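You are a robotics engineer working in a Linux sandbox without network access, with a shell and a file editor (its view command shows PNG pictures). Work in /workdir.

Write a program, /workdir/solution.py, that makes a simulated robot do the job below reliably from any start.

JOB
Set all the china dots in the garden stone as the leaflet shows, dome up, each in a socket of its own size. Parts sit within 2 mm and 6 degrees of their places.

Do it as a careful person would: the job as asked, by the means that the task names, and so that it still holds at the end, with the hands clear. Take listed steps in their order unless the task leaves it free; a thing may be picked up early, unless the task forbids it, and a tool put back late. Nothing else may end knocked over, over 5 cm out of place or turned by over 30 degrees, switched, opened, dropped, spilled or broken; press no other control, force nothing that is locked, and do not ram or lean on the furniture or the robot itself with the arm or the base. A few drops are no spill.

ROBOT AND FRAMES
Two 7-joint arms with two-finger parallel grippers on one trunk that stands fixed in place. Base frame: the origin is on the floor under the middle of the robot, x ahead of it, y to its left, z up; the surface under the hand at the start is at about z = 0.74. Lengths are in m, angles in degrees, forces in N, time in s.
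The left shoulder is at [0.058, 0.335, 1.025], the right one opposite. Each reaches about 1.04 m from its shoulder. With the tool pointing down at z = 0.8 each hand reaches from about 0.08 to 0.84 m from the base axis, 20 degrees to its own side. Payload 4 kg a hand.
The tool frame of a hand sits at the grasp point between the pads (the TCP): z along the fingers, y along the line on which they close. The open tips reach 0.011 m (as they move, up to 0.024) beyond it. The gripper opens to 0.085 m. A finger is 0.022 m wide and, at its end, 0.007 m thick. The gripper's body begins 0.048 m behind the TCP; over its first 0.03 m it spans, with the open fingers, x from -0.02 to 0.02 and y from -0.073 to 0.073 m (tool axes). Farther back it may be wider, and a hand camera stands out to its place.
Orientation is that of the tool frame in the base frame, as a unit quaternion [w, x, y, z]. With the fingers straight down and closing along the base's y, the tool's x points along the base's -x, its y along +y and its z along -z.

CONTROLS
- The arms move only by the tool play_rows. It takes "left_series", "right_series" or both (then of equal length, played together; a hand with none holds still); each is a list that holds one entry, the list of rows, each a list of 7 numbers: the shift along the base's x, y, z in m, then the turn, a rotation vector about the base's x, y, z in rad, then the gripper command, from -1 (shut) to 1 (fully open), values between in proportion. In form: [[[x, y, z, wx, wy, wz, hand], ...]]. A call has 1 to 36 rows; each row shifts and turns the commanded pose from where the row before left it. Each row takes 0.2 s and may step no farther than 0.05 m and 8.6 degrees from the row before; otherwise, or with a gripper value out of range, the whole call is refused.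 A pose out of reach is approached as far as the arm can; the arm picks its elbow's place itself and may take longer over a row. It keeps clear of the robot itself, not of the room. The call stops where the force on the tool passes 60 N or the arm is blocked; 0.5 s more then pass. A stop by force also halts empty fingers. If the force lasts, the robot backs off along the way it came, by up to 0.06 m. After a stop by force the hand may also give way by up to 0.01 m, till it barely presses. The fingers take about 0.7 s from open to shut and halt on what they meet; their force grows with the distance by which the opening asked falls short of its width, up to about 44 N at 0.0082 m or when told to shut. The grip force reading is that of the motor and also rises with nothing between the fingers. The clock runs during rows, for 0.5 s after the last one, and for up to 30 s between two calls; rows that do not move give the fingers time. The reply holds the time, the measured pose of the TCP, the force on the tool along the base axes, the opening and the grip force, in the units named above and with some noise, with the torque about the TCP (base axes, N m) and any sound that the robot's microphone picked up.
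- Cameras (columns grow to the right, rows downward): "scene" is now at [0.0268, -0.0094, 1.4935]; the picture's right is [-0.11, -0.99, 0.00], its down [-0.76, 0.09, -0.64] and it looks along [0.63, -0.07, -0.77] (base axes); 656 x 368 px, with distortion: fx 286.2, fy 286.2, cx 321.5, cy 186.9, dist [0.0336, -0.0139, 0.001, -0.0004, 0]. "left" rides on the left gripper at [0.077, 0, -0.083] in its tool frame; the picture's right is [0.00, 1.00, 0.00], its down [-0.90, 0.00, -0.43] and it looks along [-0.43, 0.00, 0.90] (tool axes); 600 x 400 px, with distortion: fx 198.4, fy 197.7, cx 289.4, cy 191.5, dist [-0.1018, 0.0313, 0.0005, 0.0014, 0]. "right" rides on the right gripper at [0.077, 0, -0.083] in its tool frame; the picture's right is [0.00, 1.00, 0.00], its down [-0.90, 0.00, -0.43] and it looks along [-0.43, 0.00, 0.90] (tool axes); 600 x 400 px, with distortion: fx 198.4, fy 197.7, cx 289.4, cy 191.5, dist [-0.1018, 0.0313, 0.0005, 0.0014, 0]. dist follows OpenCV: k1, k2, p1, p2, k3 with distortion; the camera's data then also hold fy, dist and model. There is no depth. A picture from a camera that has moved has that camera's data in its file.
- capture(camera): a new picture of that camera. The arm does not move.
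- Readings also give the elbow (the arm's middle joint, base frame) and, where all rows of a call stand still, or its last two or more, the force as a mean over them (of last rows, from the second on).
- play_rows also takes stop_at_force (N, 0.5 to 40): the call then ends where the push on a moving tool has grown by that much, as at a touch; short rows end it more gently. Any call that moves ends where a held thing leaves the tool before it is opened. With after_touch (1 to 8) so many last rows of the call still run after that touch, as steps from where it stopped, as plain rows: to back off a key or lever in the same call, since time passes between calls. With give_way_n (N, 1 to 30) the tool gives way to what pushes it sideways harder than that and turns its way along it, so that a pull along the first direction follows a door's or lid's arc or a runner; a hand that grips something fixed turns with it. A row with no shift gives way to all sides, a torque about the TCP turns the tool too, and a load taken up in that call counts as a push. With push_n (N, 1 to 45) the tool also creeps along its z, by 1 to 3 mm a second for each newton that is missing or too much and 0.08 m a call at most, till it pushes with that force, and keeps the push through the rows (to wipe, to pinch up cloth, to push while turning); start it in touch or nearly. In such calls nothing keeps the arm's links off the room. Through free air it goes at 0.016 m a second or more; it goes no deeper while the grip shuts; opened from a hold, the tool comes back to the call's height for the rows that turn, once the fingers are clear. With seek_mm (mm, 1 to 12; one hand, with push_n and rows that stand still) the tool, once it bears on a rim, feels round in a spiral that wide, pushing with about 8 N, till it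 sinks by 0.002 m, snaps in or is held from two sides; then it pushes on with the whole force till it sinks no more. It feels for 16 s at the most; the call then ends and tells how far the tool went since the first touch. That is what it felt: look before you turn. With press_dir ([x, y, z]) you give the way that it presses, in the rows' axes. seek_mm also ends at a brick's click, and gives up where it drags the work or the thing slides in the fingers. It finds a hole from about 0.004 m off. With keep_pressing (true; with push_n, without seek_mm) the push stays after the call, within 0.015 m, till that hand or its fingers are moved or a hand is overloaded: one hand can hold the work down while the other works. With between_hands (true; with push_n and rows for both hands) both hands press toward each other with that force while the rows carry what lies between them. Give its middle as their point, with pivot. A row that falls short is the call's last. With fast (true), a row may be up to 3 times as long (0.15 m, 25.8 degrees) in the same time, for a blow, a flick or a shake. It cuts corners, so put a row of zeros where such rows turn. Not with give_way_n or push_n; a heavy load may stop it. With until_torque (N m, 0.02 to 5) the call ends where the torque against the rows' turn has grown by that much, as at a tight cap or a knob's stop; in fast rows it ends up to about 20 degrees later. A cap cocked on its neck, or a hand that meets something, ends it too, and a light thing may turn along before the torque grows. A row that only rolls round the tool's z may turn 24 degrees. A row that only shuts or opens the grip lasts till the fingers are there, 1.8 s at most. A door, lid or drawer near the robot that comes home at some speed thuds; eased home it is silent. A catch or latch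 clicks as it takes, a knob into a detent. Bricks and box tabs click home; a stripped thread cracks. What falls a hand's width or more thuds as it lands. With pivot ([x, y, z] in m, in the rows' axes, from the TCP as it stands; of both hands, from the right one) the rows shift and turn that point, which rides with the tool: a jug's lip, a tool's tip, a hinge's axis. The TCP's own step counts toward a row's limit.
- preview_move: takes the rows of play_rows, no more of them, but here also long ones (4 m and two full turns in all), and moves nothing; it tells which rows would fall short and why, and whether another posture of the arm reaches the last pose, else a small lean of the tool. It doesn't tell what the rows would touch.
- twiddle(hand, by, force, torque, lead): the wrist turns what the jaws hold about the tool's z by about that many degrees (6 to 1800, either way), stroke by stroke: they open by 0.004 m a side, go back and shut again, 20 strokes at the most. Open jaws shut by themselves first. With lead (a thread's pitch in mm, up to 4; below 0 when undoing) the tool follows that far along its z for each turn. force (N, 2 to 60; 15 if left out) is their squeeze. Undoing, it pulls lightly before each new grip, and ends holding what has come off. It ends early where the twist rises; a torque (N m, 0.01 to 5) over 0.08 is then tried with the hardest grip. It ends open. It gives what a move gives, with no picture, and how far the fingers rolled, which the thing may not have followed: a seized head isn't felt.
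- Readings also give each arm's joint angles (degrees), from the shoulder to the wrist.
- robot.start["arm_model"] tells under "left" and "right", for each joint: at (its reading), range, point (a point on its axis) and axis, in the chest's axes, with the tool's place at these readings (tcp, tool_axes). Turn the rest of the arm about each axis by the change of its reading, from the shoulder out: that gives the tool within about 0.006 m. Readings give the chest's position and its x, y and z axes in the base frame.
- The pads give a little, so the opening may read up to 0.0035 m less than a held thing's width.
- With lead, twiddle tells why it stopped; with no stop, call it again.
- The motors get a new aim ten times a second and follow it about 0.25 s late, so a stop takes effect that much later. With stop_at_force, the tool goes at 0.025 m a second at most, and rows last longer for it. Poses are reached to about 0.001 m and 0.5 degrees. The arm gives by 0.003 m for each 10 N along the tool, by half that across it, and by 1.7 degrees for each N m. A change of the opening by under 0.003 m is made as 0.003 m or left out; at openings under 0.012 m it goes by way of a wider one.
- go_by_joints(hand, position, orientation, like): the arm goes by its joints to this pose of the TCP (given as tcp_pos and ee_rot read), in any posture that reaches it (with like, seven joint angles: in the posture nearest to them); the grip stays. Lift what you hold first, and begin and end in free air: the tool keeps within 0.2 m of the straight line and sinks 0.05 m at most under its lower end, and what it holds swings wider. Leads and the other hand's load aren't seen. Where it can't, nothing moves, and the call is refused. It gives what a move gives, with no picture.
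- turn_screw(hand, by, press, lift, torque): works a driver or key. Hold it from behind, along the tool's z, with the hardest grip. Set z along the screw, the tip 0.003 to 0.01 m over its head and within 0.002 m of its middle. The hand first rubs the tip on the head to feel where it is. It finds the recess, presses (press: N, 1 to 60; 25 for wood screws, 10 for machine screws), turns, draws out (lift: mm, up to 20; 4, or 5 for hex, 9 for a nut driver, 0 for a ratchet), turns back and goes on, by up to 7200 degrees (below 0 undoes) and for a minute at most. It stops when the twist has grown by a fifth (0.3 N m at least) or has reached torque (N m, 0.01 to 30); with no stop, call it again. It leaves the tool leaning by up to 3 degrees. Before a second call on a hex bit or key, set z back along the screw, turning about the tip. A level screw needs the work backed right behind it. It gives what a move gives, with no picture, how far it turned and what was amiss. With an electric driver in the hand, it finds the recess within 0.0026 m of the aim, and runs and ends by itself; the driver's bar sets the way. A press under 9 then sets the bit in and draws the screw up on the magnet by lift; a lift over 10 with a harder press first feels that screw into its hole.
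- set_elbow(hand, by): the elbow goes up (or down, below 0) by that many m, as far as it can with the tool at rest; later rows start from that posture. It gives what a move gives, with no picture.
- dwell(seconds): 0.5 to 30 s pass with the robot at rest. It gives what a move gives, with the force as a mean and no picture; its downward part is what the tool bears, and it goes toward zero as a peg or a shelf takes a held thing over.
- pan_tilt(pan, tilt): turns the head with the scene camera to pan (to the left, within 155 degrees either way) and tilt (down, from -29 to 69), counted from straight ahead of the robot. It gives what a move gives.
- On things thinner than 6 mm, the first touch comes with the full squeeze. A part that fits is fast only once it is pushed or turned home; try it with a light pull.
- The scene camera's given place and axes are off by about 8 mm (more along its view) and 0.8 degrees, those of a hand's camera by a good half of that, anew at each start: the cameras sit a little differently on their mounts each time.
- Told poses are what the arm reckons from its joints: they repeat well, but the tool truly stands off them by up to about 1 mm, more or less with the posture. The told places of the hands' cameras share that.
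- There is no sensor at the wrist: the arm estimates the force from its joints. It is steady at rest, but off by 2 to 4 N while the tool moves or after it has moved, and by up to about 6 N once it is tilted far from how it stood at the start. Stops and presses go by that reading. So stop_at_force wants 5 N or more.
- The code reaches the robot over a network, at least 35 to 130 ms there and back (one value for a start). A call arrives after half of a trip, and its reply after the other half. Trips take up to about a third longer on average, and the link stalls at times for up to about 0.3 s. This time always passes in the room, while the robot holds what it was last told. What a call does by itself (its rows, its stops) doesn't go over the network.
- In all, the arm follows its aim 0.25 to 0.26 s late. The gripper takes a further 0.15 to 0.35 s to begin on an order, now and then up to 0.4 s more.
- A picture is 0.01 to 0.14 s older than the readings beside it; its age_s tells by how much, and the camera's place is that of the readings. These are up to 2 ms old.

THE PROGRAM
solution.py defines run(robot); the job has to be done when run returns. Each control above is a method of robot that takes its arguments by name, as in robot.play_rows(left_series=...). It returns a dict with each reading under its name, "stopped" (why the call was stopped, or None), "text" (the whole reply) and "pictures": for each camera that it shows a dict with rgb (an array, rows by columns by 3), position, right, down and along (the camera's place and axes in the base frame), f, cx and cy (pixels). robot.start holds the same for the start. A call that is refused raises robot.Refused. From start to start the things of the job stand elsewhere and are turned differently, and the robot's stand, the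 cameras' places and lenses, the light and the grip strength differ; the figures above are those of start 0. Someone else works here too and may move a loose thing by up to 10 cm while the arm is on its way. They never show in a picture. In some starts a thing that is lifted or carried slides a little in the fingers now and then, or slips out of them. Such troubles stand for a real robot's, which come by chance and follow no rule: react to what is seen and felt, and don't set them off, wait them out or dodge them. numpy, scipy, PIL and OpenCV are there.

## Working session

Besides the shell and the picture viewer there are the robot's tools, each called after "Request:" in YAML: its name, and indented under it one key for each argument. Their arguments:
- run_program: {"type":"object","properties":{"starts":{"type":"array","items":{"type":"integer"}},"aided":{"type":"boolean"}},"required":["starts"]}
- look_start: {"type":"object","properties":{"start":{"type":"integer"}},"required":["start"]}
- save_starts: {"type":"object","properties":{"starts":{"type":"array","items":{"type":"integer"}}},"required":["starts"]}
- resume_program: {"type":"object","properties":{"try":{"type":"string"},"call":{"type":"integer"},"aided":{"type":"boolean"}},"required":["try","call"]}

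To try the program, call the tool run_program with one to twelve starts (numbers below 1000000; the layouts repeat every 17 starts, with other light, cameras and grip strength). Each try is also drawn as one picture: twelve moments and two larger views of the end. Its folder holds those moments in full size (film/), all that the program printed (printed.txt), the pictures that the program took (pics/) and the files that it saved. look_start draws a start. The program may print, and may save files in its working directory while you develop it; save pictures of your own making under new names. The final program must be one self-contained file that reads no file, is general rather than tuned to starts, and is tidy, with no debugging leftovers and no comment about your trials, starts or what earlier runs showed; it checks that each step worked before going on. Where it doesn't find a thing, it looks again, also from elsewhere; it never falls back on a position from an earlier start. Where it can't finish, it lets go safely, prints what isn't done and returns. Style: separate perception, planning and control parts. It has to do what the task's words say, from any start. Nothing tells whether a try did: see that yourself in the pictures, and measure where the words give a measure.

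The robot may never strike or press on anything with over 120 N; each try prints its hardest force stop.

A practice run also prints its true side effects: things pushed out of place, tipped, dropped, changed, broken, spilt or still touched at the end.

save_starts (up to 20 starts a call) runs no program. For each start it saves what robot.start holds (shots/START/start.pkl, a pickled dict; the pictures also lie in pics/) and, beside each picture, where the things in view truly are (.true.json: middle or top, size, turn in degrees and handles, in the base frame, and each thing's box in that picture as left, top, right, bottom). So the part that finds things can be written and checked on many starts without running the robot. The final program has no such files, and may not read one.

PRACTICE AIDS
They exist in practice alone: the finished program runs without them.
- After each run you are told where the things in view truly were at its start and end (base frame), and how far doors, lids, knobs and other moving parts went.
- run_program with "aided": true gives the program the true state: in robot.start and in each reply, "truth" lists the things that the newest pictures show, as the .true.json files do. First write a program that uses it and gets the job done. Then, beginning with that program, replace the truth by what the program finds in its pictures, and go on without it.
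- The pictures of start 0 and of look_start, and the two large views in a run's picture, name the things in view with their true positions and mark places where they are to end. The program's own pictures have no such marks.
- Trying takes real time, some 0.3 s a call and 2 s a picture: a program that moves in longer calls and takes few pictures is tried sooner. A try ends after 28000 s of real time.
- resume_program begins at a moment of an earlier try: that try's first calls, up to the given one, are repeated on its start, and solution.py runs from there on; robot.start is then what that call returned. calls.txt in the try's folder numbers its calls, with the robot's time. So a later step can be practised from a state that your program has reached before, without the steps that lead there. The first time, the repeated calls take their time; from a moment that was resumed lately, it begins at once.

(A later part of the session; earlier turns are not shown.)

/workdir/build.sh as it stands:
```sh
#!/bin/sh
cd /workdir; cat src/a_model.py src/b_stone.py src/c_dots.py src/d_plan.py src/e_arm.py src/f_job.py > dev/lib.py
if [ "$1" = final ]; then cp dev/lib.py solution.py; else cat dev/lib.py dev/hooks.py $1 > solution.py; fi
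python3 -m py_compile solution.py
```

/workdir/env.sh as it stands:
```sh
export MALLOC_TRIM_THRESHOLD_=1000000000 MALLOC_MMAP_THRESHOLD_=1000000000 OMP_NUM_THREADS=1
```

```bash
cd /workdir && cat src/f_job.py dev/hooks.py
```

```text
# ======================================================================================
# The job
# ======================================================================================

class Setback(Exception):
    """A step didn't work out; the job can go on after a fresh look."""


class Job:
    TOUCH = 8.0                         # N, ends a move that may meet something
    SEATING = 12.0                      # N, guides a dot down a socket's chamfer
    SEATED_DEPTH = 5.5 * MM             # a foot that has sunk this far is in its socket
    CLOSE_LOOK = 0.23                   # the doubt under which a dot's size is trusted
    TURNS_PER_DOT = 10
    TURNS_PER_SIZE = 50

    # Camera places in the stone's frame, for the left hand; those of the right are their mirror image.
    CALIBRATION_VIEWS = (((-0.05, 0.04, 0.20), 15, 0), ((-0.04, 0.06, 0.145), 15, 0), ((-0.13, 0.06, 0.145), 15, 28),
                         ((-0.03, 0.02, 0.16), 80, 0), ((0.02, 0.05, 0.16), 160, 0), ((-0.02, 0.07, 0.19), 25, -15))
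    SURVEY_VIEWS = ((-0.03, 0.15, 0.22), (-0.03, 0.38, 0.22), (-0.24, 0.38, 0.22), (-0.24, 0.10, 0.22))
    WIDE_VIEWS = ((-0.14, 0.02, 0.15), (0.08, 0.04, 0.16), (0.08, 0.24, 0.17), (0.15, 0.42, 0.22), (-0.12, 0.52, 0.22),
                  (-0.30, 0.48, 0.22), (-0.13, 0.25, 0.17), (-0.30, 0.22, 0.20), (-0.28, 0.02, 0.20))

    def __init__(self, robot):
        self.robot = robot
        self.arms = {hand: Arm(robot, hand) for hand in HANDS}
        self.arm = None                 # the one at work; the other is parked
        self.bench = None
        self.lost_at = None             # where a dot went astray that is still to be looked for
        self.stone_lost = False

    # ---- moving ----------------------------------------------------------------------

    def use(self, hand):
        if self.arm is not self.arms[hand]:
            self.park()
            self.arm = self.arms[hand]
            self.bench.stone = self.arm.stone or self.bench.stone

    def park(self):
        if self.arm:
            self.lift()
            self.arm.move(*route(self.bench, self.arm.hand, self.arm.pose, PARKED[self.arm.hand]))
            self.arm.park()
            self.arm = None

    def lift(self):
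        if self.arm.pose.position[2] < travel_height(self.bench) - 3 * MM:
            self.arm.move(raised(self.bench, self.arm.pose), row_length=0.02)

    def travel(self, pose):
        """Go to above a pose."""
        if pose is None:
            raise Setback("there is no pose for the hand")
        self.lift()
        self.check_hold()
        arrived = self.arm.move(*route(self.bench, self.arm.hand, self.arm.pose, pose)[1:])
        self.check_hold()
        if not arrived:
            raise Setback("the hand didn't get where it was to go")

    def check_hold(self):
        if self.arm.held and self.arm.opening < 1.2 * self.arm.held.radius:
            self.lost_at, self.arm.held = self.arm.held_dot().middle, None
            raise Setback("a dot slipped out of the fingers")

    # ---- looking ---------------------------------------------------------------------

    def look(self):
        view = self.arm.look()
        return view.without([dot_surface(self.arm.held_dot())]) if self.arm.held else view

    def mirrored_place(self, local):
        return self.bench.stone.to_base(np.multiply(local, [1.0, OUTWARD[self.arm.hand], 1.0]))

    def spot_the_stone(self, picture=None):
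        """The stone's rough pose, from a given picture of the head's camera or else from new ones."""
        stone = picture and spot_stone(View(picture))
        for pan, tilt in ((0, 52), (-25, 48), (25, 48), (0, 65), (0, 35)):
            if stone is None:
                self.robot.pan_tilt(pan=pan, tilt=tilt)
                stone = spot_stone(View(self.robot.capture(camera="scene")["pictures"]["scene"]))
        if stone is None:
            raise Setback("the stone isn't to be seen")
        return stone

    def calibrate_hand(self):
        """Find how the hand's camera sits, and the stone's pose as this arm reckons it."""
        traces = []
        for place, turn, lean in self.CALIBRATION_VIEWS:
            pose = camera_pose(self.bench, self.arm.hand, self.mirrored_place(place), turn, lean)
            if pose and self.attempt(self.travel, pose):
                found = find_stone(self.look(), self.bench.stone, 0.03, 8.0)
                traces += [found[1]] if found else []
        mount, stone, miss = calibrate(traces, self.bench.stone) if len(traces) >= 4 else (None, None, np.inf)
        if miss > 0.35:
            self.park()
            self.bench.stone = self.spot_the_stone()
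            raise Setback("the stone wasn't seen well enough to set the camera by")
        self.arm.mount, self.arm.stone, self.bench.stone = mount, stone, stone
        if level_distance(stone.origin, self.bench.frame.origin) < 0.025:
            self.bench.frame = stone

    def refit_stone(self, view):
        """Measure the stone anew; returns whether it was seen, and where it was thought to be."""
        bench = self.bench
        found = fit_stone(view.without([dot_surface(dot) for dot in bench.dots()]), bench.stone, 0.5)
        if found:
            self.arm.stone = bench.stone = found[0]
        return bool(found)

    def follow_stone(self):
        """Find the stone again after it has been moved."""
        self.park()
        self.bench.stone = self.spot_the_stone()
        for hand in HANDS:
            self.use(hand)
            self.travel(camera_pose(self.bench, hand, self.mirrored_place((-0.04, 0.04, 0.17))))
            found = find_stone(self.look(), self.bench.stone, 0.03, 0.5)
            self.arm.stone = self.bench.stone = found[0] if found else self.bench.stone

    def survey(self, places):
        """Look down from these places and take note of the dots."""
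        views = []
        for place in places:
            pose = camera_pose(self.bench, self.arm.hand, place)
            if pose and self.attempt(self.travel, pose):
                views.append(self.look())
        update_dots(self.bench, views)

    def survey_all(self, local_places):
        for hand in sorted(HANDS, key=lambda hand: self.arms[hand] is not self.arm):
            self.use(hand)
            self.survey([self.mirrored_place(place) for place in local_places])

    def measure(self, dot, unlike=None):
        """Look at a dot from close above for its size and how it stands or lies; returns its sighting."""
        self.travel(look_pose(self.bench, self.arm.hand, dot.middle, unlike))
        dot.doubt = np.inf
        sightings = update_dots(self.bench, [self.look()])
        if dot.doubt == np.inf:
            self.bench.loose = [other for other in self.bench.loose if other is not dot]
            raise Setback("a dot is no longer where it was")
        dot.doubt = min(dot.doubt, self.CLOSE_LOOK)
        return min(sightings, key=lambda sighting: sighting.miss(dot.middle))

    # ---- one dot ---------------------------------------------------------------------

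    def plan(self, dot, hands, may_set):
        """The best transfer for a dot that its arm can follow, with that arm at work; else None."""
        for found in options(self.bench, dot, hands, may_set):
            best = {hand: [transfer for transfer in found if transfer.hand == hand][:4] for hand in hands}
            order = sorted((hand for hand in hands if best[hand]),
                           key=lambda hand: best[hand][0].cost - 0.5 * (self.arms[hand] is self.arm))
            for transfer in (transfer for hand in order for transfer in best[hand]):
                self.use(transfer.hand)
                if self.arm.can_follow([*route(self.bench, transfer.hand, self.arm.pose, transfer.pick), transfer.pick,
                                        *route(self.bench, transfer.hand, transfer.pick, transfer.put), transfer.put]):
                    return transfer
        return None

    def approach(self, dot, may_set):
        """Measure a dot from above and from over its grasp; returns the transfer that fits what is seen."""
        size = dot.size
        transfer = self.plan(dot, HANDS, may_set)
        if transfer is None:
            self.use(nearer_hand(dot.middle))
        self.arm.asked_opening = 2 * dot.radius + 2 * PICK_PLAY
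        before = replace(dot)
        sighting = self.measure(dot, transfer and raised(self.bench, transfer.pick))
        for _ in range(4):
            if dot.size != size:
                raise Setback("a dot is of another size than it seemed")
            if transfer is None or angle_between(dot.axis, before.axis) > 10.0:
                hand = self.arm.hand
                transfer = self.plan(dot, HANDS, may_set)
                if transfer is None:
                    return None
                if transfer.hand != hand:
                    sighting = self.measure(dot, raised(self.bench, transfer.pick))
            before = replace(dot)
            self.arm.asked_opening = transfer.width + 2 * PICK_PLAY
            self.travel(transfer.pick)
            fit = fit_dot(self.bench, sighting, [sighting.view, self.look()])
            if fit.supports.min() < 0.3:
                dot.failed.append((transfer.hand, transfer.pick))
                raise Setback("a dot isn't seen well")
            dot.become(fit.dot, dot.doubt)
            if dot.size == size:
                transfer = self.plan(dot, [self.arm.hand], may_set)
                if transfer and abs(transfer.pick.lean - self.arm.pose.lean) < 12.0 and abs(transfer.pick.yaw - self.arm.pose.yaw) < 25.0:
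                    return transfer
        raise Setback("the looks at a dot don't agree")

    def grasp(self, dot, transfer):
        arm = self.arm
        dot.failed.append((transfer.hand, transfer.pick))
        self.travel(transfer.pick)
        if arm.feel(transfer.pick, self.TOUCH):
            raise Setback("the fingers met something on the way down")
        arm.set_opening(0.0)
        if abs(arm.opening + 0.3 * MM - transfer.width) > 1.1 * MM:
            arm.set_opening(max(arm.opening, transfer.width) + 2 * PICK_PLAY)
            raise Setback("the fingers didn't close on the dot as they should")
        dot.failed.clear()
        arm.held = dot.moved(arm.axes.T, -arm.axes.T @ arm.position)
        arm.held.middle[1] = 0.0
        self.bench.loose.remove(dot)

    def pose_for(self, middle, like):
        """The pose, turned like another, that brings the held dot's middle to a place."""
        return Pose.bringing(self.arm.held.middle, middle, like.yaw, like.lean)

    def check_room(self, view, pose):
        """See that nothing has come to lie where the hand and its dot are to go."""
        update_dots(self.bench, [view])
        dot = self.arm.held.moved(pose.axes, pose.position)
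        points = np.vstack([dot_surface(dot), pose.to_base(hand_points(round(self.arm.opening, 3), RELEASE_PLAY))])
        if dot_clearance(self.bench.loose, points) < 0.0:
            raise Setback("a dot lies in the way")

    def let_go(self):
        self.arm.set_opening(self.arm.opening + 2 * RELEASE_PLAY + MM)
        self.arm.held = None
        self.lift()

    def put_down(self, transfer):
        pose = self.pose_for(transfer.result.middle, transfer.put)
        self.travel(pose)
        self.check_room(self.look(), pose)
        self.arm.feel(pose.shifted(-6 * MM * UP), self.TOUCH)
        self.check_hold()
        self.bench.loose.append(transfer.result)
        self.let_go()

    def set_in_socket(self, transfer):
        arm, bench, socket = self.arm, self.bench, transfer.socket

        def pose_at(height):
            return self.pose_for(bench.stone.socket(socket) + (height + SHANK / 2) * UP, transfer.put)

        def sunk():
            self.check_hold()
            return bench.stone.origin[2] - arm.held_dot().foot[2] > self.SEATED_DEPTH

        self.travel(pose_at(0.0))
        view = self.look()
        if not self.refit_stone(view):
            self.stone_lost = True
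            raise Setback("the stone isn't where it was")
        self.check_room(view, pose_at(-SOCKET_DEPTH))
        touched = arm.feel(pose_at(5 * MM), self.TOUCH)
        self.check_hold()
        if touched:
            raise Setback("the dot met something over its socket")
        view = arm.look()
        self.refit_stone(view.without([dot_surface(arm.held_dot())]))
        offset = foot_offset(view, arm.held_dot(), heading(arm.pose.yaw))
        if offset is None or abs(offset) > 2.0 * MM:
            raise Setback("a dot slid in the fingers")
        arm.move(pose_at(3 * MM))
        self.check_hold()
        arm.feel(pose_at(-SOCKET_DEPTH - 6 * MM), self.SEATING)
        if not sunk():
            arm.seek(self.SEATING, 3 * MM)
        if not sunk():
            raise Setback("the dot didn't sink into its socket")
        self.let_go()
        bench.filled.add(socket)
        if not sits_in_socket(self.look(), bench, socket):
            self.check_socket(socket)

    def check_socket(self, socket):
        """Look at a socket from close above, and take note if no dot sits in it."""
        self.travel(look_pose(self.bench, self.arm.hand, self.bench.stone.socket(socket)))
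        view = self.look()
        self.refit_stone(view)
        if not sits_in_socket(view, self.bench, socket):
            self.bench.filled.discard(socket)
            self.lost_at = self.bench.stone.socket(socket)
            raise Setback("a dot doesn't sit in its socket")

    def advance(self, dot, may_set):
        """Take a dot one transfer nearer to its socket, or out of the way."""
        dot.turns += 1
        transfer = self.approach(dot, may_set)
        if transfer is None:
            neighbour = nearest_neighbour(self.bench, dot)
            dot, transfer = neighbour, neighbour and self.approach(neighbour, False)
        if transfer is None:
            raise Setback("no way to take a dot was found")
        self.grasp(dot, transfer)
        if transfer.socket is None:
            self.put_down(transfer)
        else:
            self.set_in_socket(transfer)

    # ---- setbacks --------------------------------------------------------------------

    def attempt(self, step, *arguments):
        """Try a step; returns whether it worked."""
        try:
            step(*arguments)
        except (Setback, self.robot.Refused) as setback:
            print(f"Setback: {setback}.")
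            return False
        return True

    def put_aside(self):
        """Stand or lay the held dot on a free place nearby, or else let it down where it is."""
        self.lift()
        for transfer in places_aside(self.bench, self.arm.hand, self.arm.pose, self.arm.held):
            if self.arm.held:
                self.attempt(self.put_down, transfer)
        if self.arm.held:
            self.lost_at = self.arm.held_dot().middle
            self.arm.feel(self.arm.pose.shifted(-0.09 * UP), self.TOUCH)
            self.let_go()

    def recover(self):
        """After a setback: empty the hand, and look for what has gone astray."""
        if self.arm and self.arm.held:
            self.put_aside()
        if self.stone_lost:
            self.stone_lost = False
            self.attempt(self.follow_stone)
        if self.lost_at is not None:
            place, self.lost_at = self.lost_at, None
            self.use(nearer_hand(place))
            above = np.array([*place[:2], self.bench.stone.origin[2] + 0.17])
            self.survey([above, above + [-0.1, 0.05 * OUTWARD[self.arm.hand], 0.0]])

    # ---- all dots --------------------------------------------------------------------

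    def candidates(self):
        return [dot for dot in self.bench.loose if dot.turns < self.TURNS_PER_DOT]

    def next_dot(self, size):
        """A stray dot on the stone, else one of this size: on the working hand's side and outermost first."""
        side = OUTWARD[self.arm.hand] if self.arm else 1.0
        dots = [dot for dot in self.candidates() if dot.size == size or self.bench.is_on_stone(dot)]
        return min(dots, key=lambda dot: (not self.bench.is_on_stone(dot), dot.middle[1] * side < 0, -abs(dot.middle[1])),
                   default=None)

    def remeasure(self, size, suspect):
        """Look closely at the suspects among the dots till one turns out to be of this size."""
        for dot in sorted(filter(suspect, self.bench.loose), key=lambda dot: (abs(dot.size - size), -dot.doubt)):
            if self.next_dot(size) is None and dot in self.bench.loose:
                self.use(nearer_hand(dot.middle))
                self.attempt(self.measure, dot)

    def search(self, size):
        """Look for a dot of this size, ever more widely; returns whether one was found."""
        def in_surplus(dot):
            return self.bench.surplus(dot.size) > 0 and dot.doubt > self.CLOSE_LOOK

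        for look in (lambda: self.remeasure(size, in_surplus), lambda: self.survey_all(self.SURVEY_VIEWS),
                     lambda: self.remeasure(size, in_surplus), lambda: self.survey_all(self.WIDE_VIEWS),
                     lambda: self.remeasure(size, lambda dot: abs(dot.size - size) < 3)):
            look()
            if self.next_dot(size) or not self.bench.free_sockets(size):
                return True
        return False

    def set_size(self, size):
        for _ in range(self.TURNS_PER_SIZE):
            if not self.bench.free_sockets(size):
                return
            dot = self.next_dot(size)
            if dot is None:
                if not self.search(size):
                    return
            elif not self.attempt(self.advance, dot, dot.size == size):
                self.recover()

    def check_all_sockets(self):
        """Look over both halves of the stone, and more closely at any socket that is in doubt."""
        for hand in sorted(HANDS, key=lambda hand: self.arms[hand] is not self.arm):
            self.use(hand)
            self.travel(camera_pose(self.bench, hand, self.mirrored_place((0.0, 0.09, 0.16))))
            view = self.look()
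            self.refit_stone(view)
            for socket in [socket for socket in self.bench.filled if SOCKETS[socket, 1] * OUTWARD[hand] > 0]:
                if not sits_in_socket(view, self.bench, socket) and not self.attempt(self.check_socket, socket):
                    self.recover()

    def prepare(self):
        for arm in [arm for arm in self.arms.values() if not arm.park()]:
            if not arm.park():
                arm.move(arm.pose.shifted(0.05 * UP), PARKED[arm.hand])
                arm.park()
        stone = self.spot_the_stone(self.robot.start["pictures"].get("scene"))
        self.bench = Bench(stone, stone)
        for hand in HANDS:
            for _ in range(3):
                self.use(hand)
                if self.attempt(self.calibrate_hand):
                    break
            else:
                raise Setback("a hand's camera couldn't be set by the stone")
            self.survey([self.mirrored_place(place) for place in self.SURVEY_VIEWS])

    def work(self):
        self.prepare()
        for _ in range(2):
            for size in range(len(RADII)):
                self.set_size(size)
            self.attempt(self.check_all_sockets)
            if not self.bench.free_sockets():
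                break
            for dot in self.bench.loose:
                dot.turns = 0

    def run(self):
        self.attempt(self.work)
        if self.arm and self.arm.held:
            self.put_aside()
        self.park()
        empty = [SIZE_NAMES[int(SOCKETS[socket, 2])] for socket in
                 (self.bench.free_sockets() if self.bench else range(len(SOCKETS)))]
        print(f"Not done: no dot is set in {len(empty)} sockets ({', '.join(empty)})." if empty else "All dots are set.")


def run(robot):
    Job(robot).run()


# ---- development hooks ----
import pickle as _pk, time as _time, copy as _copy, traceback as _tb
_T={}; _LOG=[]; _N=[0]; _JOB=[None]
def _r(x,k=1): return np.round(np.asarray(x,float)*1e3,k).tolist()
_out=open('trace.txt','w')
def _p(*a): print(f'[{_N[0]}]',*a,file=_out,flush=True)
class _Robot:
    def __init__(s,r): s._r=r; s.start=r.start; s.Refused=r.Refused
    def __getattr__(s,n):
        f=getattr(s._r,n)
        def g(**k):
            _N[0]+=1
            t=_time.time(); o=f(**k); _T[n]=_T.get(n,0)+_time.time()-t
            if n=='preview_move':
                if 'short' in o['text']: _p('  preview:',o['text'][:300].replace('\n',' | '))
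            elif o.get('stopped') and 'seek_mm' not in k and not ('stop_at_force' in k and 'as much as' in str(o['stopped'])): _p('  STOPPED',n,o['stopped'])
            if 'seek_mm' in k: _p('  seek:',o['stopped'])
            if n!='capture' and n!='preview_move' and 'sound' in o['text']: _p('  SOUND',[l for l in o['text'].split('\n') if 'sound' in l])
            return o
        return g
def _wrap(owner,name,after=None,before=None):
    f=owner[name] if isinstance(owner,dict) else getattr(owner,name)
    def g(*a,**k):
        if before: before(*a,**k)
        o=f(*a,**k)
        if after: after(o,*a,**k)
        return o
    if isinstance(owner,dict): owner[name]=g
    else: setattr(owner,name,g)
def _d(d): return dict(middle=d.middle.copy(),axis=d.axis.copy(),size=d.size)
def _look(v,arm):
    import sys
    b=_JOB[0].bench; v.n=_N[0]
    _LOG.append(dict(n=_N[0],hand=arm.hand,tag=sys._getframe(2).f_code.co_name+'/'+sys._getframe(3).f_code.co_name,cam={k:x for k,x in v.picture.items() if k!='rgb'},mount=arm.mount.copy(),tcp=arm.position,axes=arm.axes,opening=arm.opening,
      pose=(arm.pose.position,arm.pose.yaw,arm.pose.lean),stone=(b.stone.origin,b.stone.yaw),frame=(b.frame.origin,b.frame.yaw),loose=[_d(d) for d in b.loose],filled=set(b.filled),held=arm.held and _d(arm.held)))
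_wrap(Arm,'look',_look)
_G=globals()
def _ds(d): return f's{d.size} {_r(d.middle)} tilt {d.tilt:.0f} az {azimuth(d.axis):.0f}'
def _ps(p): return f'{_r(p.position,0)} yaw {p.yaw:.0f} lean {p.lean:.0f}'
_wrap(_G,'calibrate',lambda o,t,g:_p('cal',len(t),np.round(o[0],1),_r(o[1].origin),round(o[1].yaw,2),round(o[2],2)))
_wrap(Job,'survey',lambda o,j,*a:_p('survey',len(j.bench.loose),'surplus',[j.bench.surplus(s) for s in range(5)],*['\n      '+_ds(d) for d in j.bench.loose] if j.arm.hand=='right' or _N[0]>60 else []))
_wrap(Job,'measure',lambda o,j,d,*a:_p('  measured',_ds(d),round(d.doubt,2),'surplus',[j.bench.surplus(s) for s in range(5)]))
_wrap(Job,'search',lambda o,j,s:_p('search done',o),lambda j,s:_p('SEARCH',s))
_wrap(_G,'sight_dots_on_stone',lambda o,v,b:o and _p('  ON STONE',[(_r(b.stone.to_local(s.place),0),_r(s.radius)) for s in o]))
_wrap(Arm,'park',lambda o,a:o or _p('  PARK FAILED',a.hand))
_wrap(Job,'advance',before=lambda j,d,*a:_p('== advance',_ds(d),'clock',(j.arm or j.arms['left']).reading['clock']))
_wrap(Job,'plan',lambda t,j,*a:_p('  plan',t and f'{t.hand} pick {_ps(t.pick)} put {_ps(t.put)} socket {t.socket} cost {t.cost:.1f}'))
def _fit(f,b,s,v):
    import sys
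    if sys._getframe(2).f_code.co_name!='update_dots': _p('  fit',_ds(f.dot),np.round(f.supports,2))
_wrap(_G,'fit_dot',_fit)
_wrap(_G,'fit_stone',lambda o,v,g,l:l<1 and _p('  stone',o and (_r(o[0].origin-g.origin),round(o[0].yaw-g.yaw,2),len(o[1].points))))
_wrap(_G,'foot_offset',lambda o,*a:_p('  foot',o and _r(o)))
_wrap(_G,'sits_in_socket',lambda o,*a:o or _p('  NOT SEATED',a[-1]))
def _felt(o,a,*k):
    j=_JOB[0]; s=''
    if a.held:
        f=a.held_dot().foot; c=min((j.bench.stone.socket(i) for i in range(18)),key=lambda c:level_distance(c,f))
        s=f'foot-socket (ahead,side,up) {_r((f-c)@about_z(a.pose.yaw))}' if level_distance(c,f)<.01 else f'foot {_r(f)}'
    _p('  felt',o,s,'F',a.reading[a.hand+'_contact_force'],'open',_r(a.opening))
_wrap(Arm,'feel',_felt); _wrap(Arm,'seek',_felt)
_wrap(Arm,'set_opening',lambda o,a,w:w or _p('  grip',_r(a.opening),a.reading[a.hand+'_gripper_force'],'J',a.reading[a.hand+'_joint angles'],'elbow',_r(a.reading[a.hand+'_elbow'],0)))
_wrap(Arm,'move',lambda o,a,*p,**k:o or _p('  MOVE FAILED',a.hand,_ps(p[-1]),'at',_ps(a.pose),a.reading[a.hand+'_joint angles']))
_si=Setback.__init__
def _sb(s,*a): _p('  SETBACK',*a); _si(s,*a)
Setback.__init__=_sb
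_wrap(Job,'__init__',lambda o,j,r:_JOB.__setitem__(0,j))
_run=run
def run(robot):
    t=_time.process_time()
    try: _run(_Robot(robot))
    except Exception: _p(_tb.format_exc()); raise
    finally:
        _p('cpu',round(_time.process_time()-t),{k:round(v) for k,v in _T.items()}); _pk.dump(_LOG,open('log.pkl','wb'))
```

```bash
cd /workdir && for f in rl.py ds.py t_all.py t_sock.py t_plan.py fk.py endview.py x_flip2.py; do echo "--- $f"; cat dev/$f; done; ls runs
```

```text
--- rl.py
import sys,pickle,glob,os; sys.path.insert(0,'/workdir/dev')
from lib import *
class Run:
    def __init__(s,name):
        s.dir=glob.glob(f'/workdir/runs/{name}*')[0]; s.L=pickle.load(open(s.dir+'/log.pkl','rb'))
        fs=[f for f in sorted(glob.glob(s.dir+'/pics/*.png'),key=lambda f:int(os.path.basename(f).split('_')[0])) if 'scene' not in f and not os.path.basename(f).startswith('000')]
        assert len(fs)==len(s.L),(len(fs),len(s.L))
        for l,f in zip(s.L,fs): l['file']=f
        s.by={l['n']:l for l in s.L}
    def view(s,n,mount=None):
        l=s.by[n]; v=View(dict(l['cam'],rgb=cv2.imread(l['file'])[...,::-1]),l['mount'] if mount is None else mount)
        v=v.without([l['tcp']+so@l['axes'].T for so in gripper_solids(round(l['opening'],3))]); v.n=n; return v
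    def bench(s,n):
        l=s.by[n]; return Bench(StonePose(*l['frame']),StonePose(*l['stone']),[Dot(**d) for d in l['loose']],set(l['filled']))
    def held(s,n):
        l=s.by[n]; return Dot(**l['held']).moved(l['axes'],l['tcp'])
def draw(v,dots,at=None,half=28,sc=5,gain=1.15,text=None):
    c=np.round(v.project(dots[0].middle if at is None else at)).astype(int); im=cv2.getRectSubPix(v.rgb,(2*half+1,2*half+1),tuple(map(float,c)))
    im=cv2.resize((np.clip(im*gain/255,0,1)**.8*255).astype(np.uint8),None,fx=sc,fy=sc,interpolation=cv2.INTER_CUBIC)
    for dot,col in zip(dots,[(255,0,0),(0,160,255),(0,255,0)]*30):
        p,_=silhouette(v,dot_surface(dot))
        for u in (v.project(p)-c+half+.5)*sc-.5: cv2.circle(im,tuple(np.round(u).astype(int).tolist()),1 if sc>3 else 0,col,-1)
    cv2.putText(im,text or str(v.n),(2,12),0,.4,(0,0,255),1)
    return im
def sheet(ims,cols,f='/tmp/a.png'):
    ims=ims+[ims[0]*0]*(-len(ims)%cols); cv2.imwrite(f,np.vstack([np.hstack(ims[i:i+cols]) for i in range(0,len(ims),cols)])[...,::-1])

def fits(R):
    "(call, kind, Dot) of the measured / fit lines of a run"
    import re
    out=[]
    for l in open(R.dir+'/trace.txt'):
        m=re.match(r'\[(\d+)\]\s+(measured|fit) s(\d) \[(.*?)\] tilt (\d+) az (-?\d+)',l)
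        if m:
            t,a=np.radians(float(m[5])),float(m[6]); out.append((int(m[1]),m[2],Dot(np.array(eval(m[4]))*MM,heading(a)*np.sin(t)+UP*np.cos(t),int(m[3]))))
    return out
def crop(v,c,half=24,sc=4,text='',dots=(),chroma=False):
    p=np.round(v.project(c)).astype(int)
    if chroma:
        b=cv2.getRectSubPix(blueness(v),(2*half+1,2*half+1),tuple(map(float,p))); lo,hi=np.percentile(b,[3,99]); im=np.dstack([np.clip((b-lo)/(hi-lo),0,1)]*3)
    else:
        im=cv2.getRectSubPix(v.rgb,(2*half+1,2*half+1),tuple(map(float,p))); im=np.clip(im/im.max(),0,1)**1.6
    im=cv2.resize((im*255).astype(np.uint8),None,fx=sc,fy=sc,interpolation=cv2.INTER_CUBIC)
    for dot,col in zip(dots,[(255,0,0),(0,160,255),(0,255,0)]*30):
        q,_=silhouette(v,dot_surface(dot))
        for u in (v.project(q)-p+half+.5)*sc-.5: cv2.circle(im,tuple(np.round(u).astype(int).tolist()),0,col,-1)
    cv2.putText(im,text,(2,11),0,.38,(0,0,255),1)
    return im

def labels(R):
    import re
    out=[]
    for l in open(R.dir+'/trace.txt'):
        m=re.match(r'\[\d+\] LABEL (\S+)( \d+)? (\d+) (\d+) s(\d) \[(.*?)\] tilt (\d+) az (-?\d+)',l)
        if m:
            t,a=np.radians(float(m[7])),float(m[8]); ns=[n for n in R.by if int(m[3])<n<=int(m[4])]
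            out.append((m[1],ns,Dot(np.array(eval(m[6]))*MM,heading(a)*np.sin(t)+UP*np.cos(t),int(m[5]))))
    return out
--- ds.py
import sys,re; sys.path.insert(0,'/workdir/dev')
from rl import *
def gripped(R):
    "(measure call, hover call, Dot) of each look that was followed by a good grip"
    F={f[0]:f for f in fits(R)}; out=[]; m=h=None; lines=open(R.dir+'/trace.txt').read().split('\n')
    for i,l in enumerate(lines):
        k=re.match(r'\[(\d+)\]\s+(measured|fit|grip) ',l)
        if not k: continue
        n=int(k[1])
        if k[2]=='measured': m=n
        elif k[2]=='fit': h=n
        elif 'SETBACK' not in lines[i+1] and m and h: out.append((m,h,F[h][2],float(l.split()[2])))
    return out
def runs(*pre): return [os.path.basename(d) for p in pre for d in sorted(glob.glob(f'/workdir/runs/{p}_*'))]
--- t_all.py
import sys; sys.path.insert(0,'/workdir/dev')
from t_photo import *
import lib
RR={}
def run_of(n):
    if n not in RR: RR[n]=Run(n)
    return RR[n]
SETS=[]
for name,ns,d,g,kind in pickle.load(open('/workdir/dev/cases.pkl','rb')):
    if name[:3]=='010':
        SETS.append((name,ns,Dot(**d),kind+'2'))
        if kind=='lying': SETS.append((name,ns[:1],Dot(**d),kind+'1'))
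    elif kind!='lying': SETS.append((name,[ns[0],ns[3]],Dot(**d),kind[:6]+'2'))
SETS+=[(a[0],[a[1]],a[6],'survey') for a in pickle.load(open('/workdir/dev/S.pkl','rb'))[::3] if a[6]]
def one(k,code):
    exec(code); name,ns,d,kind=SETS[k]; R=run_of(name); b=R.bench(ns[0]); v=R.view(ns[0])
    if kind[:3]=='soc': b.filled={s for s in b.filled if level_distance(b.stone.socket(s),d.middle)>.008}
    s=min(sight_dots_on_wood(v,b)+sight_dots_on_stone(v,b),key=lambda s:s.miss(d.middle),default=None)
    if s is None or s.miss(d.middle)>.012: return None
    t=time.process_time(); f=fit_dot(b,s,[R.view(n) for n in ns]); t=time.process_time()-t
    try: m=margin(f)
    except ValueError: m=0
    return f.dot.size!=d.size,abs(f.dot.tilt-d.tilt)>45,angle_between(f.dot.axis,d.axis)>45,level_distance(f.dot.middle,d.middle)*1e3,m,f.likeness,t
if __name__=='__main__':
  with Pool(2) as p:
    for code in sys.argv[1:]:
        r=p.starmap(one,[(k,code) for k in range(len(SETS))],4); print('##',code)
        for kind in sorted({s[3] for s in SETS}):
            x=np.array([q for q,s in zip(r,SETS) if s[3]==kind and q],float); n=sum(s[3]==kind for s in SETS)
            print(f'{kind:10s} {len(x)}/{n} size {x[:,0].sum():.0f} tilt {x[:,1].sum():.0f} dir {x[:,2].sum():.0f} dxy',np.percentile(x[:,3],[50,90,100]).round(1),'m',np.percentile(x[:,4],[0,10,50]).round(),'L',np.percentile(x[:,5],[0,10,50]).round(2),'t',x[:,6].mean().round(2),
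              [(s[0][9:],s[1][0]) for q,s in zip(r,SETS) if s[3]==kind and (not q or any(q[:3]))][:7],flush=True)
--- t_sock.py
import sys; sys.path.insert(0,'/workdir/dev')
from t_all import *
def cases(name):
    R=run_of(name); out=[]
    if name[:3]=='010':
        prev=set()
        for l in R.L:
            new=l['filled']-prev; prev=l['filled']
            for s in new: out.append((name,l['n'],s,'after'))
            if 'check_all' in l['tag']: out+=[(name,l['n'],s,'end') for s in l['filled'] if SOCKETS[s,1]*OUTWARD[l['hand']]>0]
        l=[l for l in R.L if 'set_in' in l['tag']][7]; out+=[(name,l['n'],s,'empty') for s in range(18) if s not in l['filled'] and SOCKETS[s,1]*OUTWARD[l['hand']]>0][:4]
    else:
        for kind,ns,d in labels(R):
            if kind[:3]=='soc' and ns: out+=[(name,n,R.bench(n).socket_at(d.middle,.004),'inverted') for n in ns+[max(k for k in R.by if k<ns[0])]]
    return out
def one(name,n,s,kind):
    R=run_of(name); b=R.bench(n); v=R.view(n)
    if kind=='empty' and R.by[n]['held']: v=v.without([dot_surface(R.held(n))])
    o=fit_stone(v.without([dot_surface(d) for d in b.dots()]),b.stone,.5) if kind=='end' else None
    if o: b.stone=o[0]
    t=time.process_time(); ok=sits_in_socket([v],b,s); F,L,g0,g1,w=sits_in_socket.all; e=F[0].dot.middle-b.seated(s).middle
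    return bool(ok),F[1].cost-F[0].cost,L,g0,g1,w,np.hypot(*e[:2])*1e3,e[2]*1e3,time.process_time()-t
if __name__=='__main__':
    K=sum(map(cases,runs('010','012')),[])
    with Pool(2) as p: r=p.starmap(one,K,8)
    np.set_printoptions(linewidth=200,suppress=True,precision=2)
    for kind in ('after','end','empty','inverted'):
        x=np.array([q for q,k in zip(r,K) if k[3]==kind],float); print(kind,len(x),'ok',x[:,0].sum()); print(np.percentile(x[:,1:],[0,3,50,97,100],axis=0))
        for q,k in zip(r,K):
            if k[3]==kind and q[0]!=(kind in('after','end')): print('   ',k,np.array(q,float))
--- t_plan.py
import sys,time,json,glob; sys.path.insert(0,'dev')
from lib import *
def layout(s):
    T={}
    for f in glob.glob(f'shots/{s}/pics/*.true.json'):
        j=json.load(open(f)); j=j if isinstance(j,list) else j['things']
        for t in j: T[(t['name'],tuple(t['centre']))]=t
    return list(T.values())
if __name__=='__main__':
  import pickle
  for s in map(int,sys.argv[1:]):
    T=layout(s); S=[t for t in T if 'stone' in t['name']]
    st=StonePose(np.array([*S[0]['centre'][:2],.7768]),0.) if S else spot_stone(View(pickle.load(open(f'shots/{s}/start.pkl','rb'))['pictures']['scene']))
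    b=Bench(st,st)
    for t in T:
        if 'dot' in t['name']:
            sz=SIZE_NAMES.index(t['name'].split()[0]); c=np.array(t['centre']); loc=st.to_local(c)
            ax=UP if t['tilt']<45 else (np.array([-1.,0,0]) if abs(loc[1])<.4 else np.array([0,np.sign(loc[1]),0.]))
            g=.7488 if c[2]>.7555 and t['tilt']<45 else .7398
            c=c-ax*.16*RADII[sz]; c[2]=resting_height(g,ax,RADII[sz]); b.loose.append(Dot(c,ax,sz))
    t0=time.time(); out=[]
    for size in range(5):
        for d in sorted([d for d in b.loose if d.size==size],key=lambda d:-abs(d.middle[1])):
            txt=''
            for k in range(5):
                tr=next((f[0] for f in options(b,d,HANDS,True) if f),None)
                if not tr: txt+='NONE'+str(np.round(st.to_local(d.middle),3)); break
                txt+=f'{tr.hand[0]}{tr.pick.lean:.0f}/{tr.put.lean:.0f}({tr.cost:.1f})'; b.loose.remove(d)
                if look_pose(b,tr.hand,d.middle,raised(b,tr.pick)) is None: txt+='NOLOOK'
                if tr.socket is not None: b.filled.add(tr.socket); break
                d=tr.result; b.loose.append(d); txt+='>'
            out.append(txt)
    print(s,round(time.time()-t0),' '.join(out))
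--- fk.py
import sys,pickle; sys.path.insert(0,'/workdir/dev')
from lib import *
from scipy.optimize import least_squares
ST=pickle.load(open('/workdir/shots/0/start.pkl','rb'))
def fk(h,J):
    m=ST['arm_model'][h]; P=np.array(m['point']+[m['tcp']]); A=np.array(m['axis']); T=np.array(m['tool_axes']).T
    for i in range(7):
        R=Rotation.from_rotvec(unit(A[i])*np.radians(J[i]-m['at'][i])).as_matrix()
        P[i+1:]=(P[i+1:]-P[i])@R.T+P[i]; A[i+1:]=A[i+1:]@R.T; T=R@T
    return P+[0,0,1.0248],T
def swivel(h,e,w):
    line=unit(w-SHOULDERS[h]); up=unit(UP-line*line[2]); o=OUTWARD[h]*heading(azimuth(line)+90); d=e-SHOULDERS[h]
    return np.degrees(np.arctan2(d@o,d@up))
def ik(h,pose,J3,J0=(-10,20,-12,110,5,50,150)):
    def f(J):
        P,T=fk(h,J); return np.r_[(P[-1]-pose.position)*1e3,Rotation.from_matrix(T@pose.axes.T).as_rotvec()*100,J[2]-J3]
    return least_squares(f,np.array(J0,float)).x
if __name__=='__main__':
    P,T=fk('right',[-50.5, 61.3, -51.4, 113.2, -6.3, 45.5, 118.6]); print(np.round(P,3),swivel('right',P[3],P[5]))
    for h in HANDS:
        for pos in ([.42,.36,1.0],[.40,.36,1.04],[.36,.36,1.08]):
            p=Pose(np.array(pos)*[1,OUTWARD[h],1],45*OUTWARD[h]); J=ik(h,p,-15); P,T=fk(h,J); print(h,pos,np.round(J),np.round(P[3],2),round(swivel(h,P[3],P[5])))
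    from data import load
    for s in (0,4):
        print([ (l['tag'][0],round(l['J'][2]),round(swivel(l['hand'],*fk(l['hand'],l['J'])[0][[3,5]]))) for l in load()[s]['log'] if l['hand']=='right'])
--- endview.py
import sys; sys.path.insert(0,'/workdir/dev')
from rl import *
ims=[]
for d in sorted(glob.glob(f'/workdir/runs/{sys.argv[1]}_*'),key=lambda d:int(d.split('start')[1])):
    R=Run(os.path.basename(d)); ls=[l for l in R.L if 'check_all' in l['tag']][-2:]
    for l in sorted(ls,key=lambda l:l['hand']):
        v=R.view(l['n']); b=R.bench(l['n']); s=OUTWARD[l['hand']]
        g=np.stack(np.broadcast_arrays(np.linspace(.06,-.06,300)[:,None],s*.097+np.linspace(.056,-.056,280)[None,:],.012),-1)
        im=sample(v.rgb,v.project(b.stone.to_base(g))); im=(np.clip(im/np.percentile(im,99.5),0,1)**1.3*255).astype(np.uint8)
        cv2.putText(im,d.split('start')[1],(2,14),0,.5,(255,255,0),1); ims.append(im)
sheet(ims,int(sys.argv[2]) if len(sys.argv)>2 else 6)
--- x_flip2.py

_FORCE={}
_bec=Dot.become
def _become(s,seen,doubt):
    if _FORCE.get('dot') is s and seen.axis@_FORCE['axis']<-.5: seen=replace(seen,axis=-seen.axis)
    _bec(s,seen,doubt)
Dot.become=_become
def _views(job,dot,label):
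    a=job.arm; way=azimuth(dot.middle-SHOULDERS[a.hand]); n0=_N[0]
    for turn,h,back in ((10,.16,0),(100,.11,0),(200,.11,0.02),(30,.135,.077),(130,.135,.077)):
        yaw=way+OUTWARD[a.hand]*turn
        p=raised(job.bench,Pose.bringing(CAMERA_IN_TOOL,dot.middle+h*UP-back*heading(yaw),yaw,0.0))
        if strain(job.bench,a.hand,p)<np.inf and clearance(job.bench,p.to_base(hand_points(.02,.02)))>0 and job.attempt(job.travel,p): a.look()
    _p('LABEL',label,n0,_N[0],_ds(dot))
def _run(robot):
    job=Job(robot); job.prepare(); b=job.bench; rng=np.random.default_rng(int(b.stone.origin[0]*1e6))
    def easy(size): return min((d for d in b.loose if d.size==size and d.tilt<5 and not b.is_on_stone(d) and d.turns<3),key=lambda d:abs(d.middle[0]-.55)+.5*abs(abs(d.middle[1])-.25),default=None)
    def flip(size):
        d=easy(size); d.turns+=1; d.axis=-UP; _FORCE.update(dot=d,axis=-UP)
        for _ in range(4):
            if d.tilt<45: break
            t=job.approach(d,False)
            if t is None: raise Setback('no way')
            job.grasp(d,t); job.put_down(t); d=t.result; _FORCE.update(dot=d,axis=d.axis.copy())
            if d.tilt>45: _views(job,replace(d,axis=-d.axis),'lying')
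        _FORCE.clear(); _views(job,d,'inverted')
        job.measure(d)
        if d.tilt>45: raise Setback('toppled')
        d.size=size; t=job.plan(d,HANDS,True); a=job.arm; a.asked_opening=t.width+.012
        job.travel(t.pick); a.feel(t.pick,8); a.set_opening(0); a.held=d.moved(a.axes.T,-a.axes.T@a.position); a.held.middle[1]=0; b.loose.remove(d)
        job.set_in_socket(t); _views(job,b.seated(t.socket),f'socket-inverted {t.socket}')
    def normal(size):
        d=easy(size); job.advance(d,True)
    def drop(size,local):
        d=easy(size); d.turns+=1; t=job.approach(d,False)
        if t is None: raise Setback('none')
        job.grasp(d,t); c=job.mirrored_place(local); job.travel(job.pose_for(c,t.pick)); job.arm.set_opening(.04); job.arm.held=None; job.robot.dwell(seconds=1.5)
        _views(job,Dot(c+.01*UP,UP,size),'dropped')
    for size in range(5):
        for f in (flip,flip) if size==4 else (flip,):
            try:
                if not job.attempt(f,size): job.recover()
            except Exception: _p(_tb.format_exc()); _FORCE.clear(); job.recover()
    job.park()
002_start1
003_start0
004_start0
005_start0
006_start0
006_start1
006_start4
007_start11
007_start14
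007_start5
007_start9
008_start2
009_start15
009_start5
009_start7
010_start17
010_start18
010_start21
010_start22
010_start23
010_start25
010_start26
010_start28
011_start19
011_start20
011_start24
011_start27
011_start30
011_start33
012_start36
012_start37
012_start41
012_start44
012_start47
```

View /workdir/start0/pics/000_scene.png

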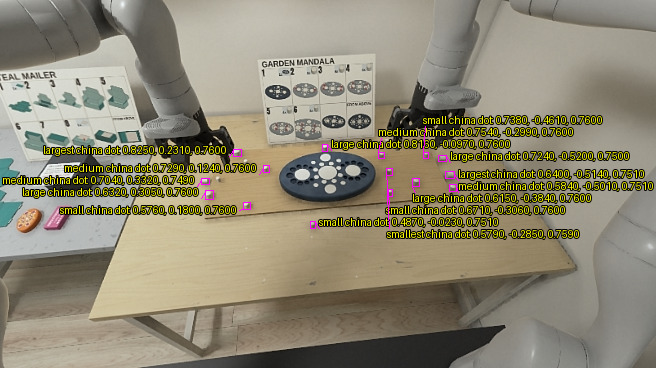

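```bash
cd /workdir && . ./env.sh && ./build.sh && time python3 dev/t_all.py pass && time python3 dev/t_sock.py
```

```text
## pass
invert2    10/10 size 0 tilt 0 dir 0 dxy [0.2 0.2 0.3] m [-11.  70. 171.] L [0.83 0.85 0.88] t 1.95 []
inverted2  3/3 size 0 tilt 0 dir 0 dxy [0.1 0.2 0.3] m [188. 197. 232.] L [0.94 0.95 0.99] t 1.54 []
lying1     23/23 size 0 tilt 0 dir 0 dxy [0.3 0.5 0.7] m [13. 29. 90.] L [0.73 0.8  0.99] t 0.63 []
lying2     23/23 size 0 tilt 0 dir 0 dxy [0.2 0.3 0.4] m [ 33.  71. 205.] L [0.7  0.75 0.82] t 1.74 []
socket2    6/6 size 0 tilt 1 dir 1 dxy [1.2 1.6 1.7] m [-117.  -83.  -26.] L [0.75 0.78 0.84] t 5.21 [('44', 112)]
standing2  20/20 size 0 tilt 0 dir 0 dxy [0.1 0.1 0.2] m [  5.  46. 137.] L [0.73 0.81 0.89] t 1.73 []
survey     102/102 size 2 tilt 0 dir 5 dxy [0.7 1.3 3.4] m [  4.  41. 159.] L [0.44 0.72 0.87] t 0.37 [('17', 20), ('17', 40), ('17', 42), ('22', 42), ('28', 20), ('28', 38)]
after 144 ok 141.0
[[-115.87    0.61    0.      0.      1.      0.04   -0.09    0.08]
 [  11.4     0.67    0.      0.      1.      0.1     0.02    0.09]
 [  69.02    0.82    0.      0.      1.      0.49    0.1     0.13]
 [ 284.42    0.94    2.      2.      1.      1.06    0.28    0.18]
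 [ 360.01    0.99    2.      2.      1.      4.41    0.45    0.2 ]]
    ('010_start17', 641, 12, 'after') [0.   9.1  0.73 0.   0.   1.   3.61 0.18 0.15]
    ('010_start17', 687, 8, 'after') [  0.   -77.82   0.61   0.     0.     1.     4.41   0.     0.16]
    ('010_start28', 149, 9, 'after') [   0.   -115.87    0.81    0.7     0.65    1.      3.97    0.01    0.14]
end 161 ok 155.0
[[-44.41   0.32  -1.    -1.     1.     0.04  -0.04   0.08]
 [ 11.73   0.74   0.     0.     1.     0.09   0.01   0.09]
 [ 83.76   1.04   1.99   2.     1.     0.36   0.08   0.14]
 [284.24   1.13   2.     2.     1.     0.71   0.23   0.26]
 [338.55   1.18   2.     2.     1.     3.28   0.44   0.32]]
    ('010_start17', 666, 17, 'end') [ 0.   34.07  0.32  0.    0.    1.    0.4   0.01  0.11]
    ('010_start17', 689, 8, 'end') [ 0.    1.69  0.95 -1.   -1.    1.    3.28 -0.01  0.16]
    ('010_start17', 695, 17, 'end') [ 0.   37.71  0.36  0.    0.    1.    0.48  0.03  0.1 ]
    ('010_start22', 585, 5, 'end') [  0.   -14.32   0.95   0.29   0.67   1.     0.39   0.28   0.18]
    ('010_start26', 454, 5, 'end') [  0.   -15.94   0.95   0.02   0.53   1.     0.39   0.19   0.18]
    ('010_start28', 567, 9, 'end') [  0.   -44.41   0.95   0.     0.     1.     2.86  -0.02   0.21]
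empty 32 ok 0.0
[[-62.34   0.08   0.    -0.11   0.     0.67  -0.2    0.1 ]
 [-61.8    0.08   0.    -0.01   0.     0.68  -0.19   0.13]
 [ 37.26   0.39   2.     2.     0.     1.76  -0.     0.22]
 [197.08   0.69   2.     2.     1.     7.59   0.06   0.31]
 [202.34   0.79   2.     2.     1.     7.64   0.08   0.34]]
inverted 35 ok 3.0
[[-227.86    0.58   -1.     -1.      1.      0.46   -0.25    0.1 ]
 [-214.24    0.73   -1.     -1.      1.      0.5    -0.14    0.12]
 [ -40.69    0.95   -0.32   -0.3     1.      3.22    0.11    0.2 ]
 [ 251.56    1.11    0.73    1.15    1.      4.26    0.68    0.36]
 [1750.93    1.16    1.92    2.      1.      4.41    0.69    0.36]]
    ('012_start37', 325, 4, 'inverted') [ 1.   12.02  0.8   0.73  0.94  1.    0.49  0.07  0.13]
    ('012_start37', 317, 4, 'inverted') [ 1.   15.62  0.79  0.3   0.2   1.    0.46  0.1   0.12]
    ('012_start47', 120, 8, 'inverted') [ 1.   59.25  0.93  0.03  0.26  1.    1.35 -0.25  0.16]
real	1m47.032s
user	3m30.696s
sys	0m0.290s

real	0m34.326s
user	1m7.103s
sys	0m0.189s
```

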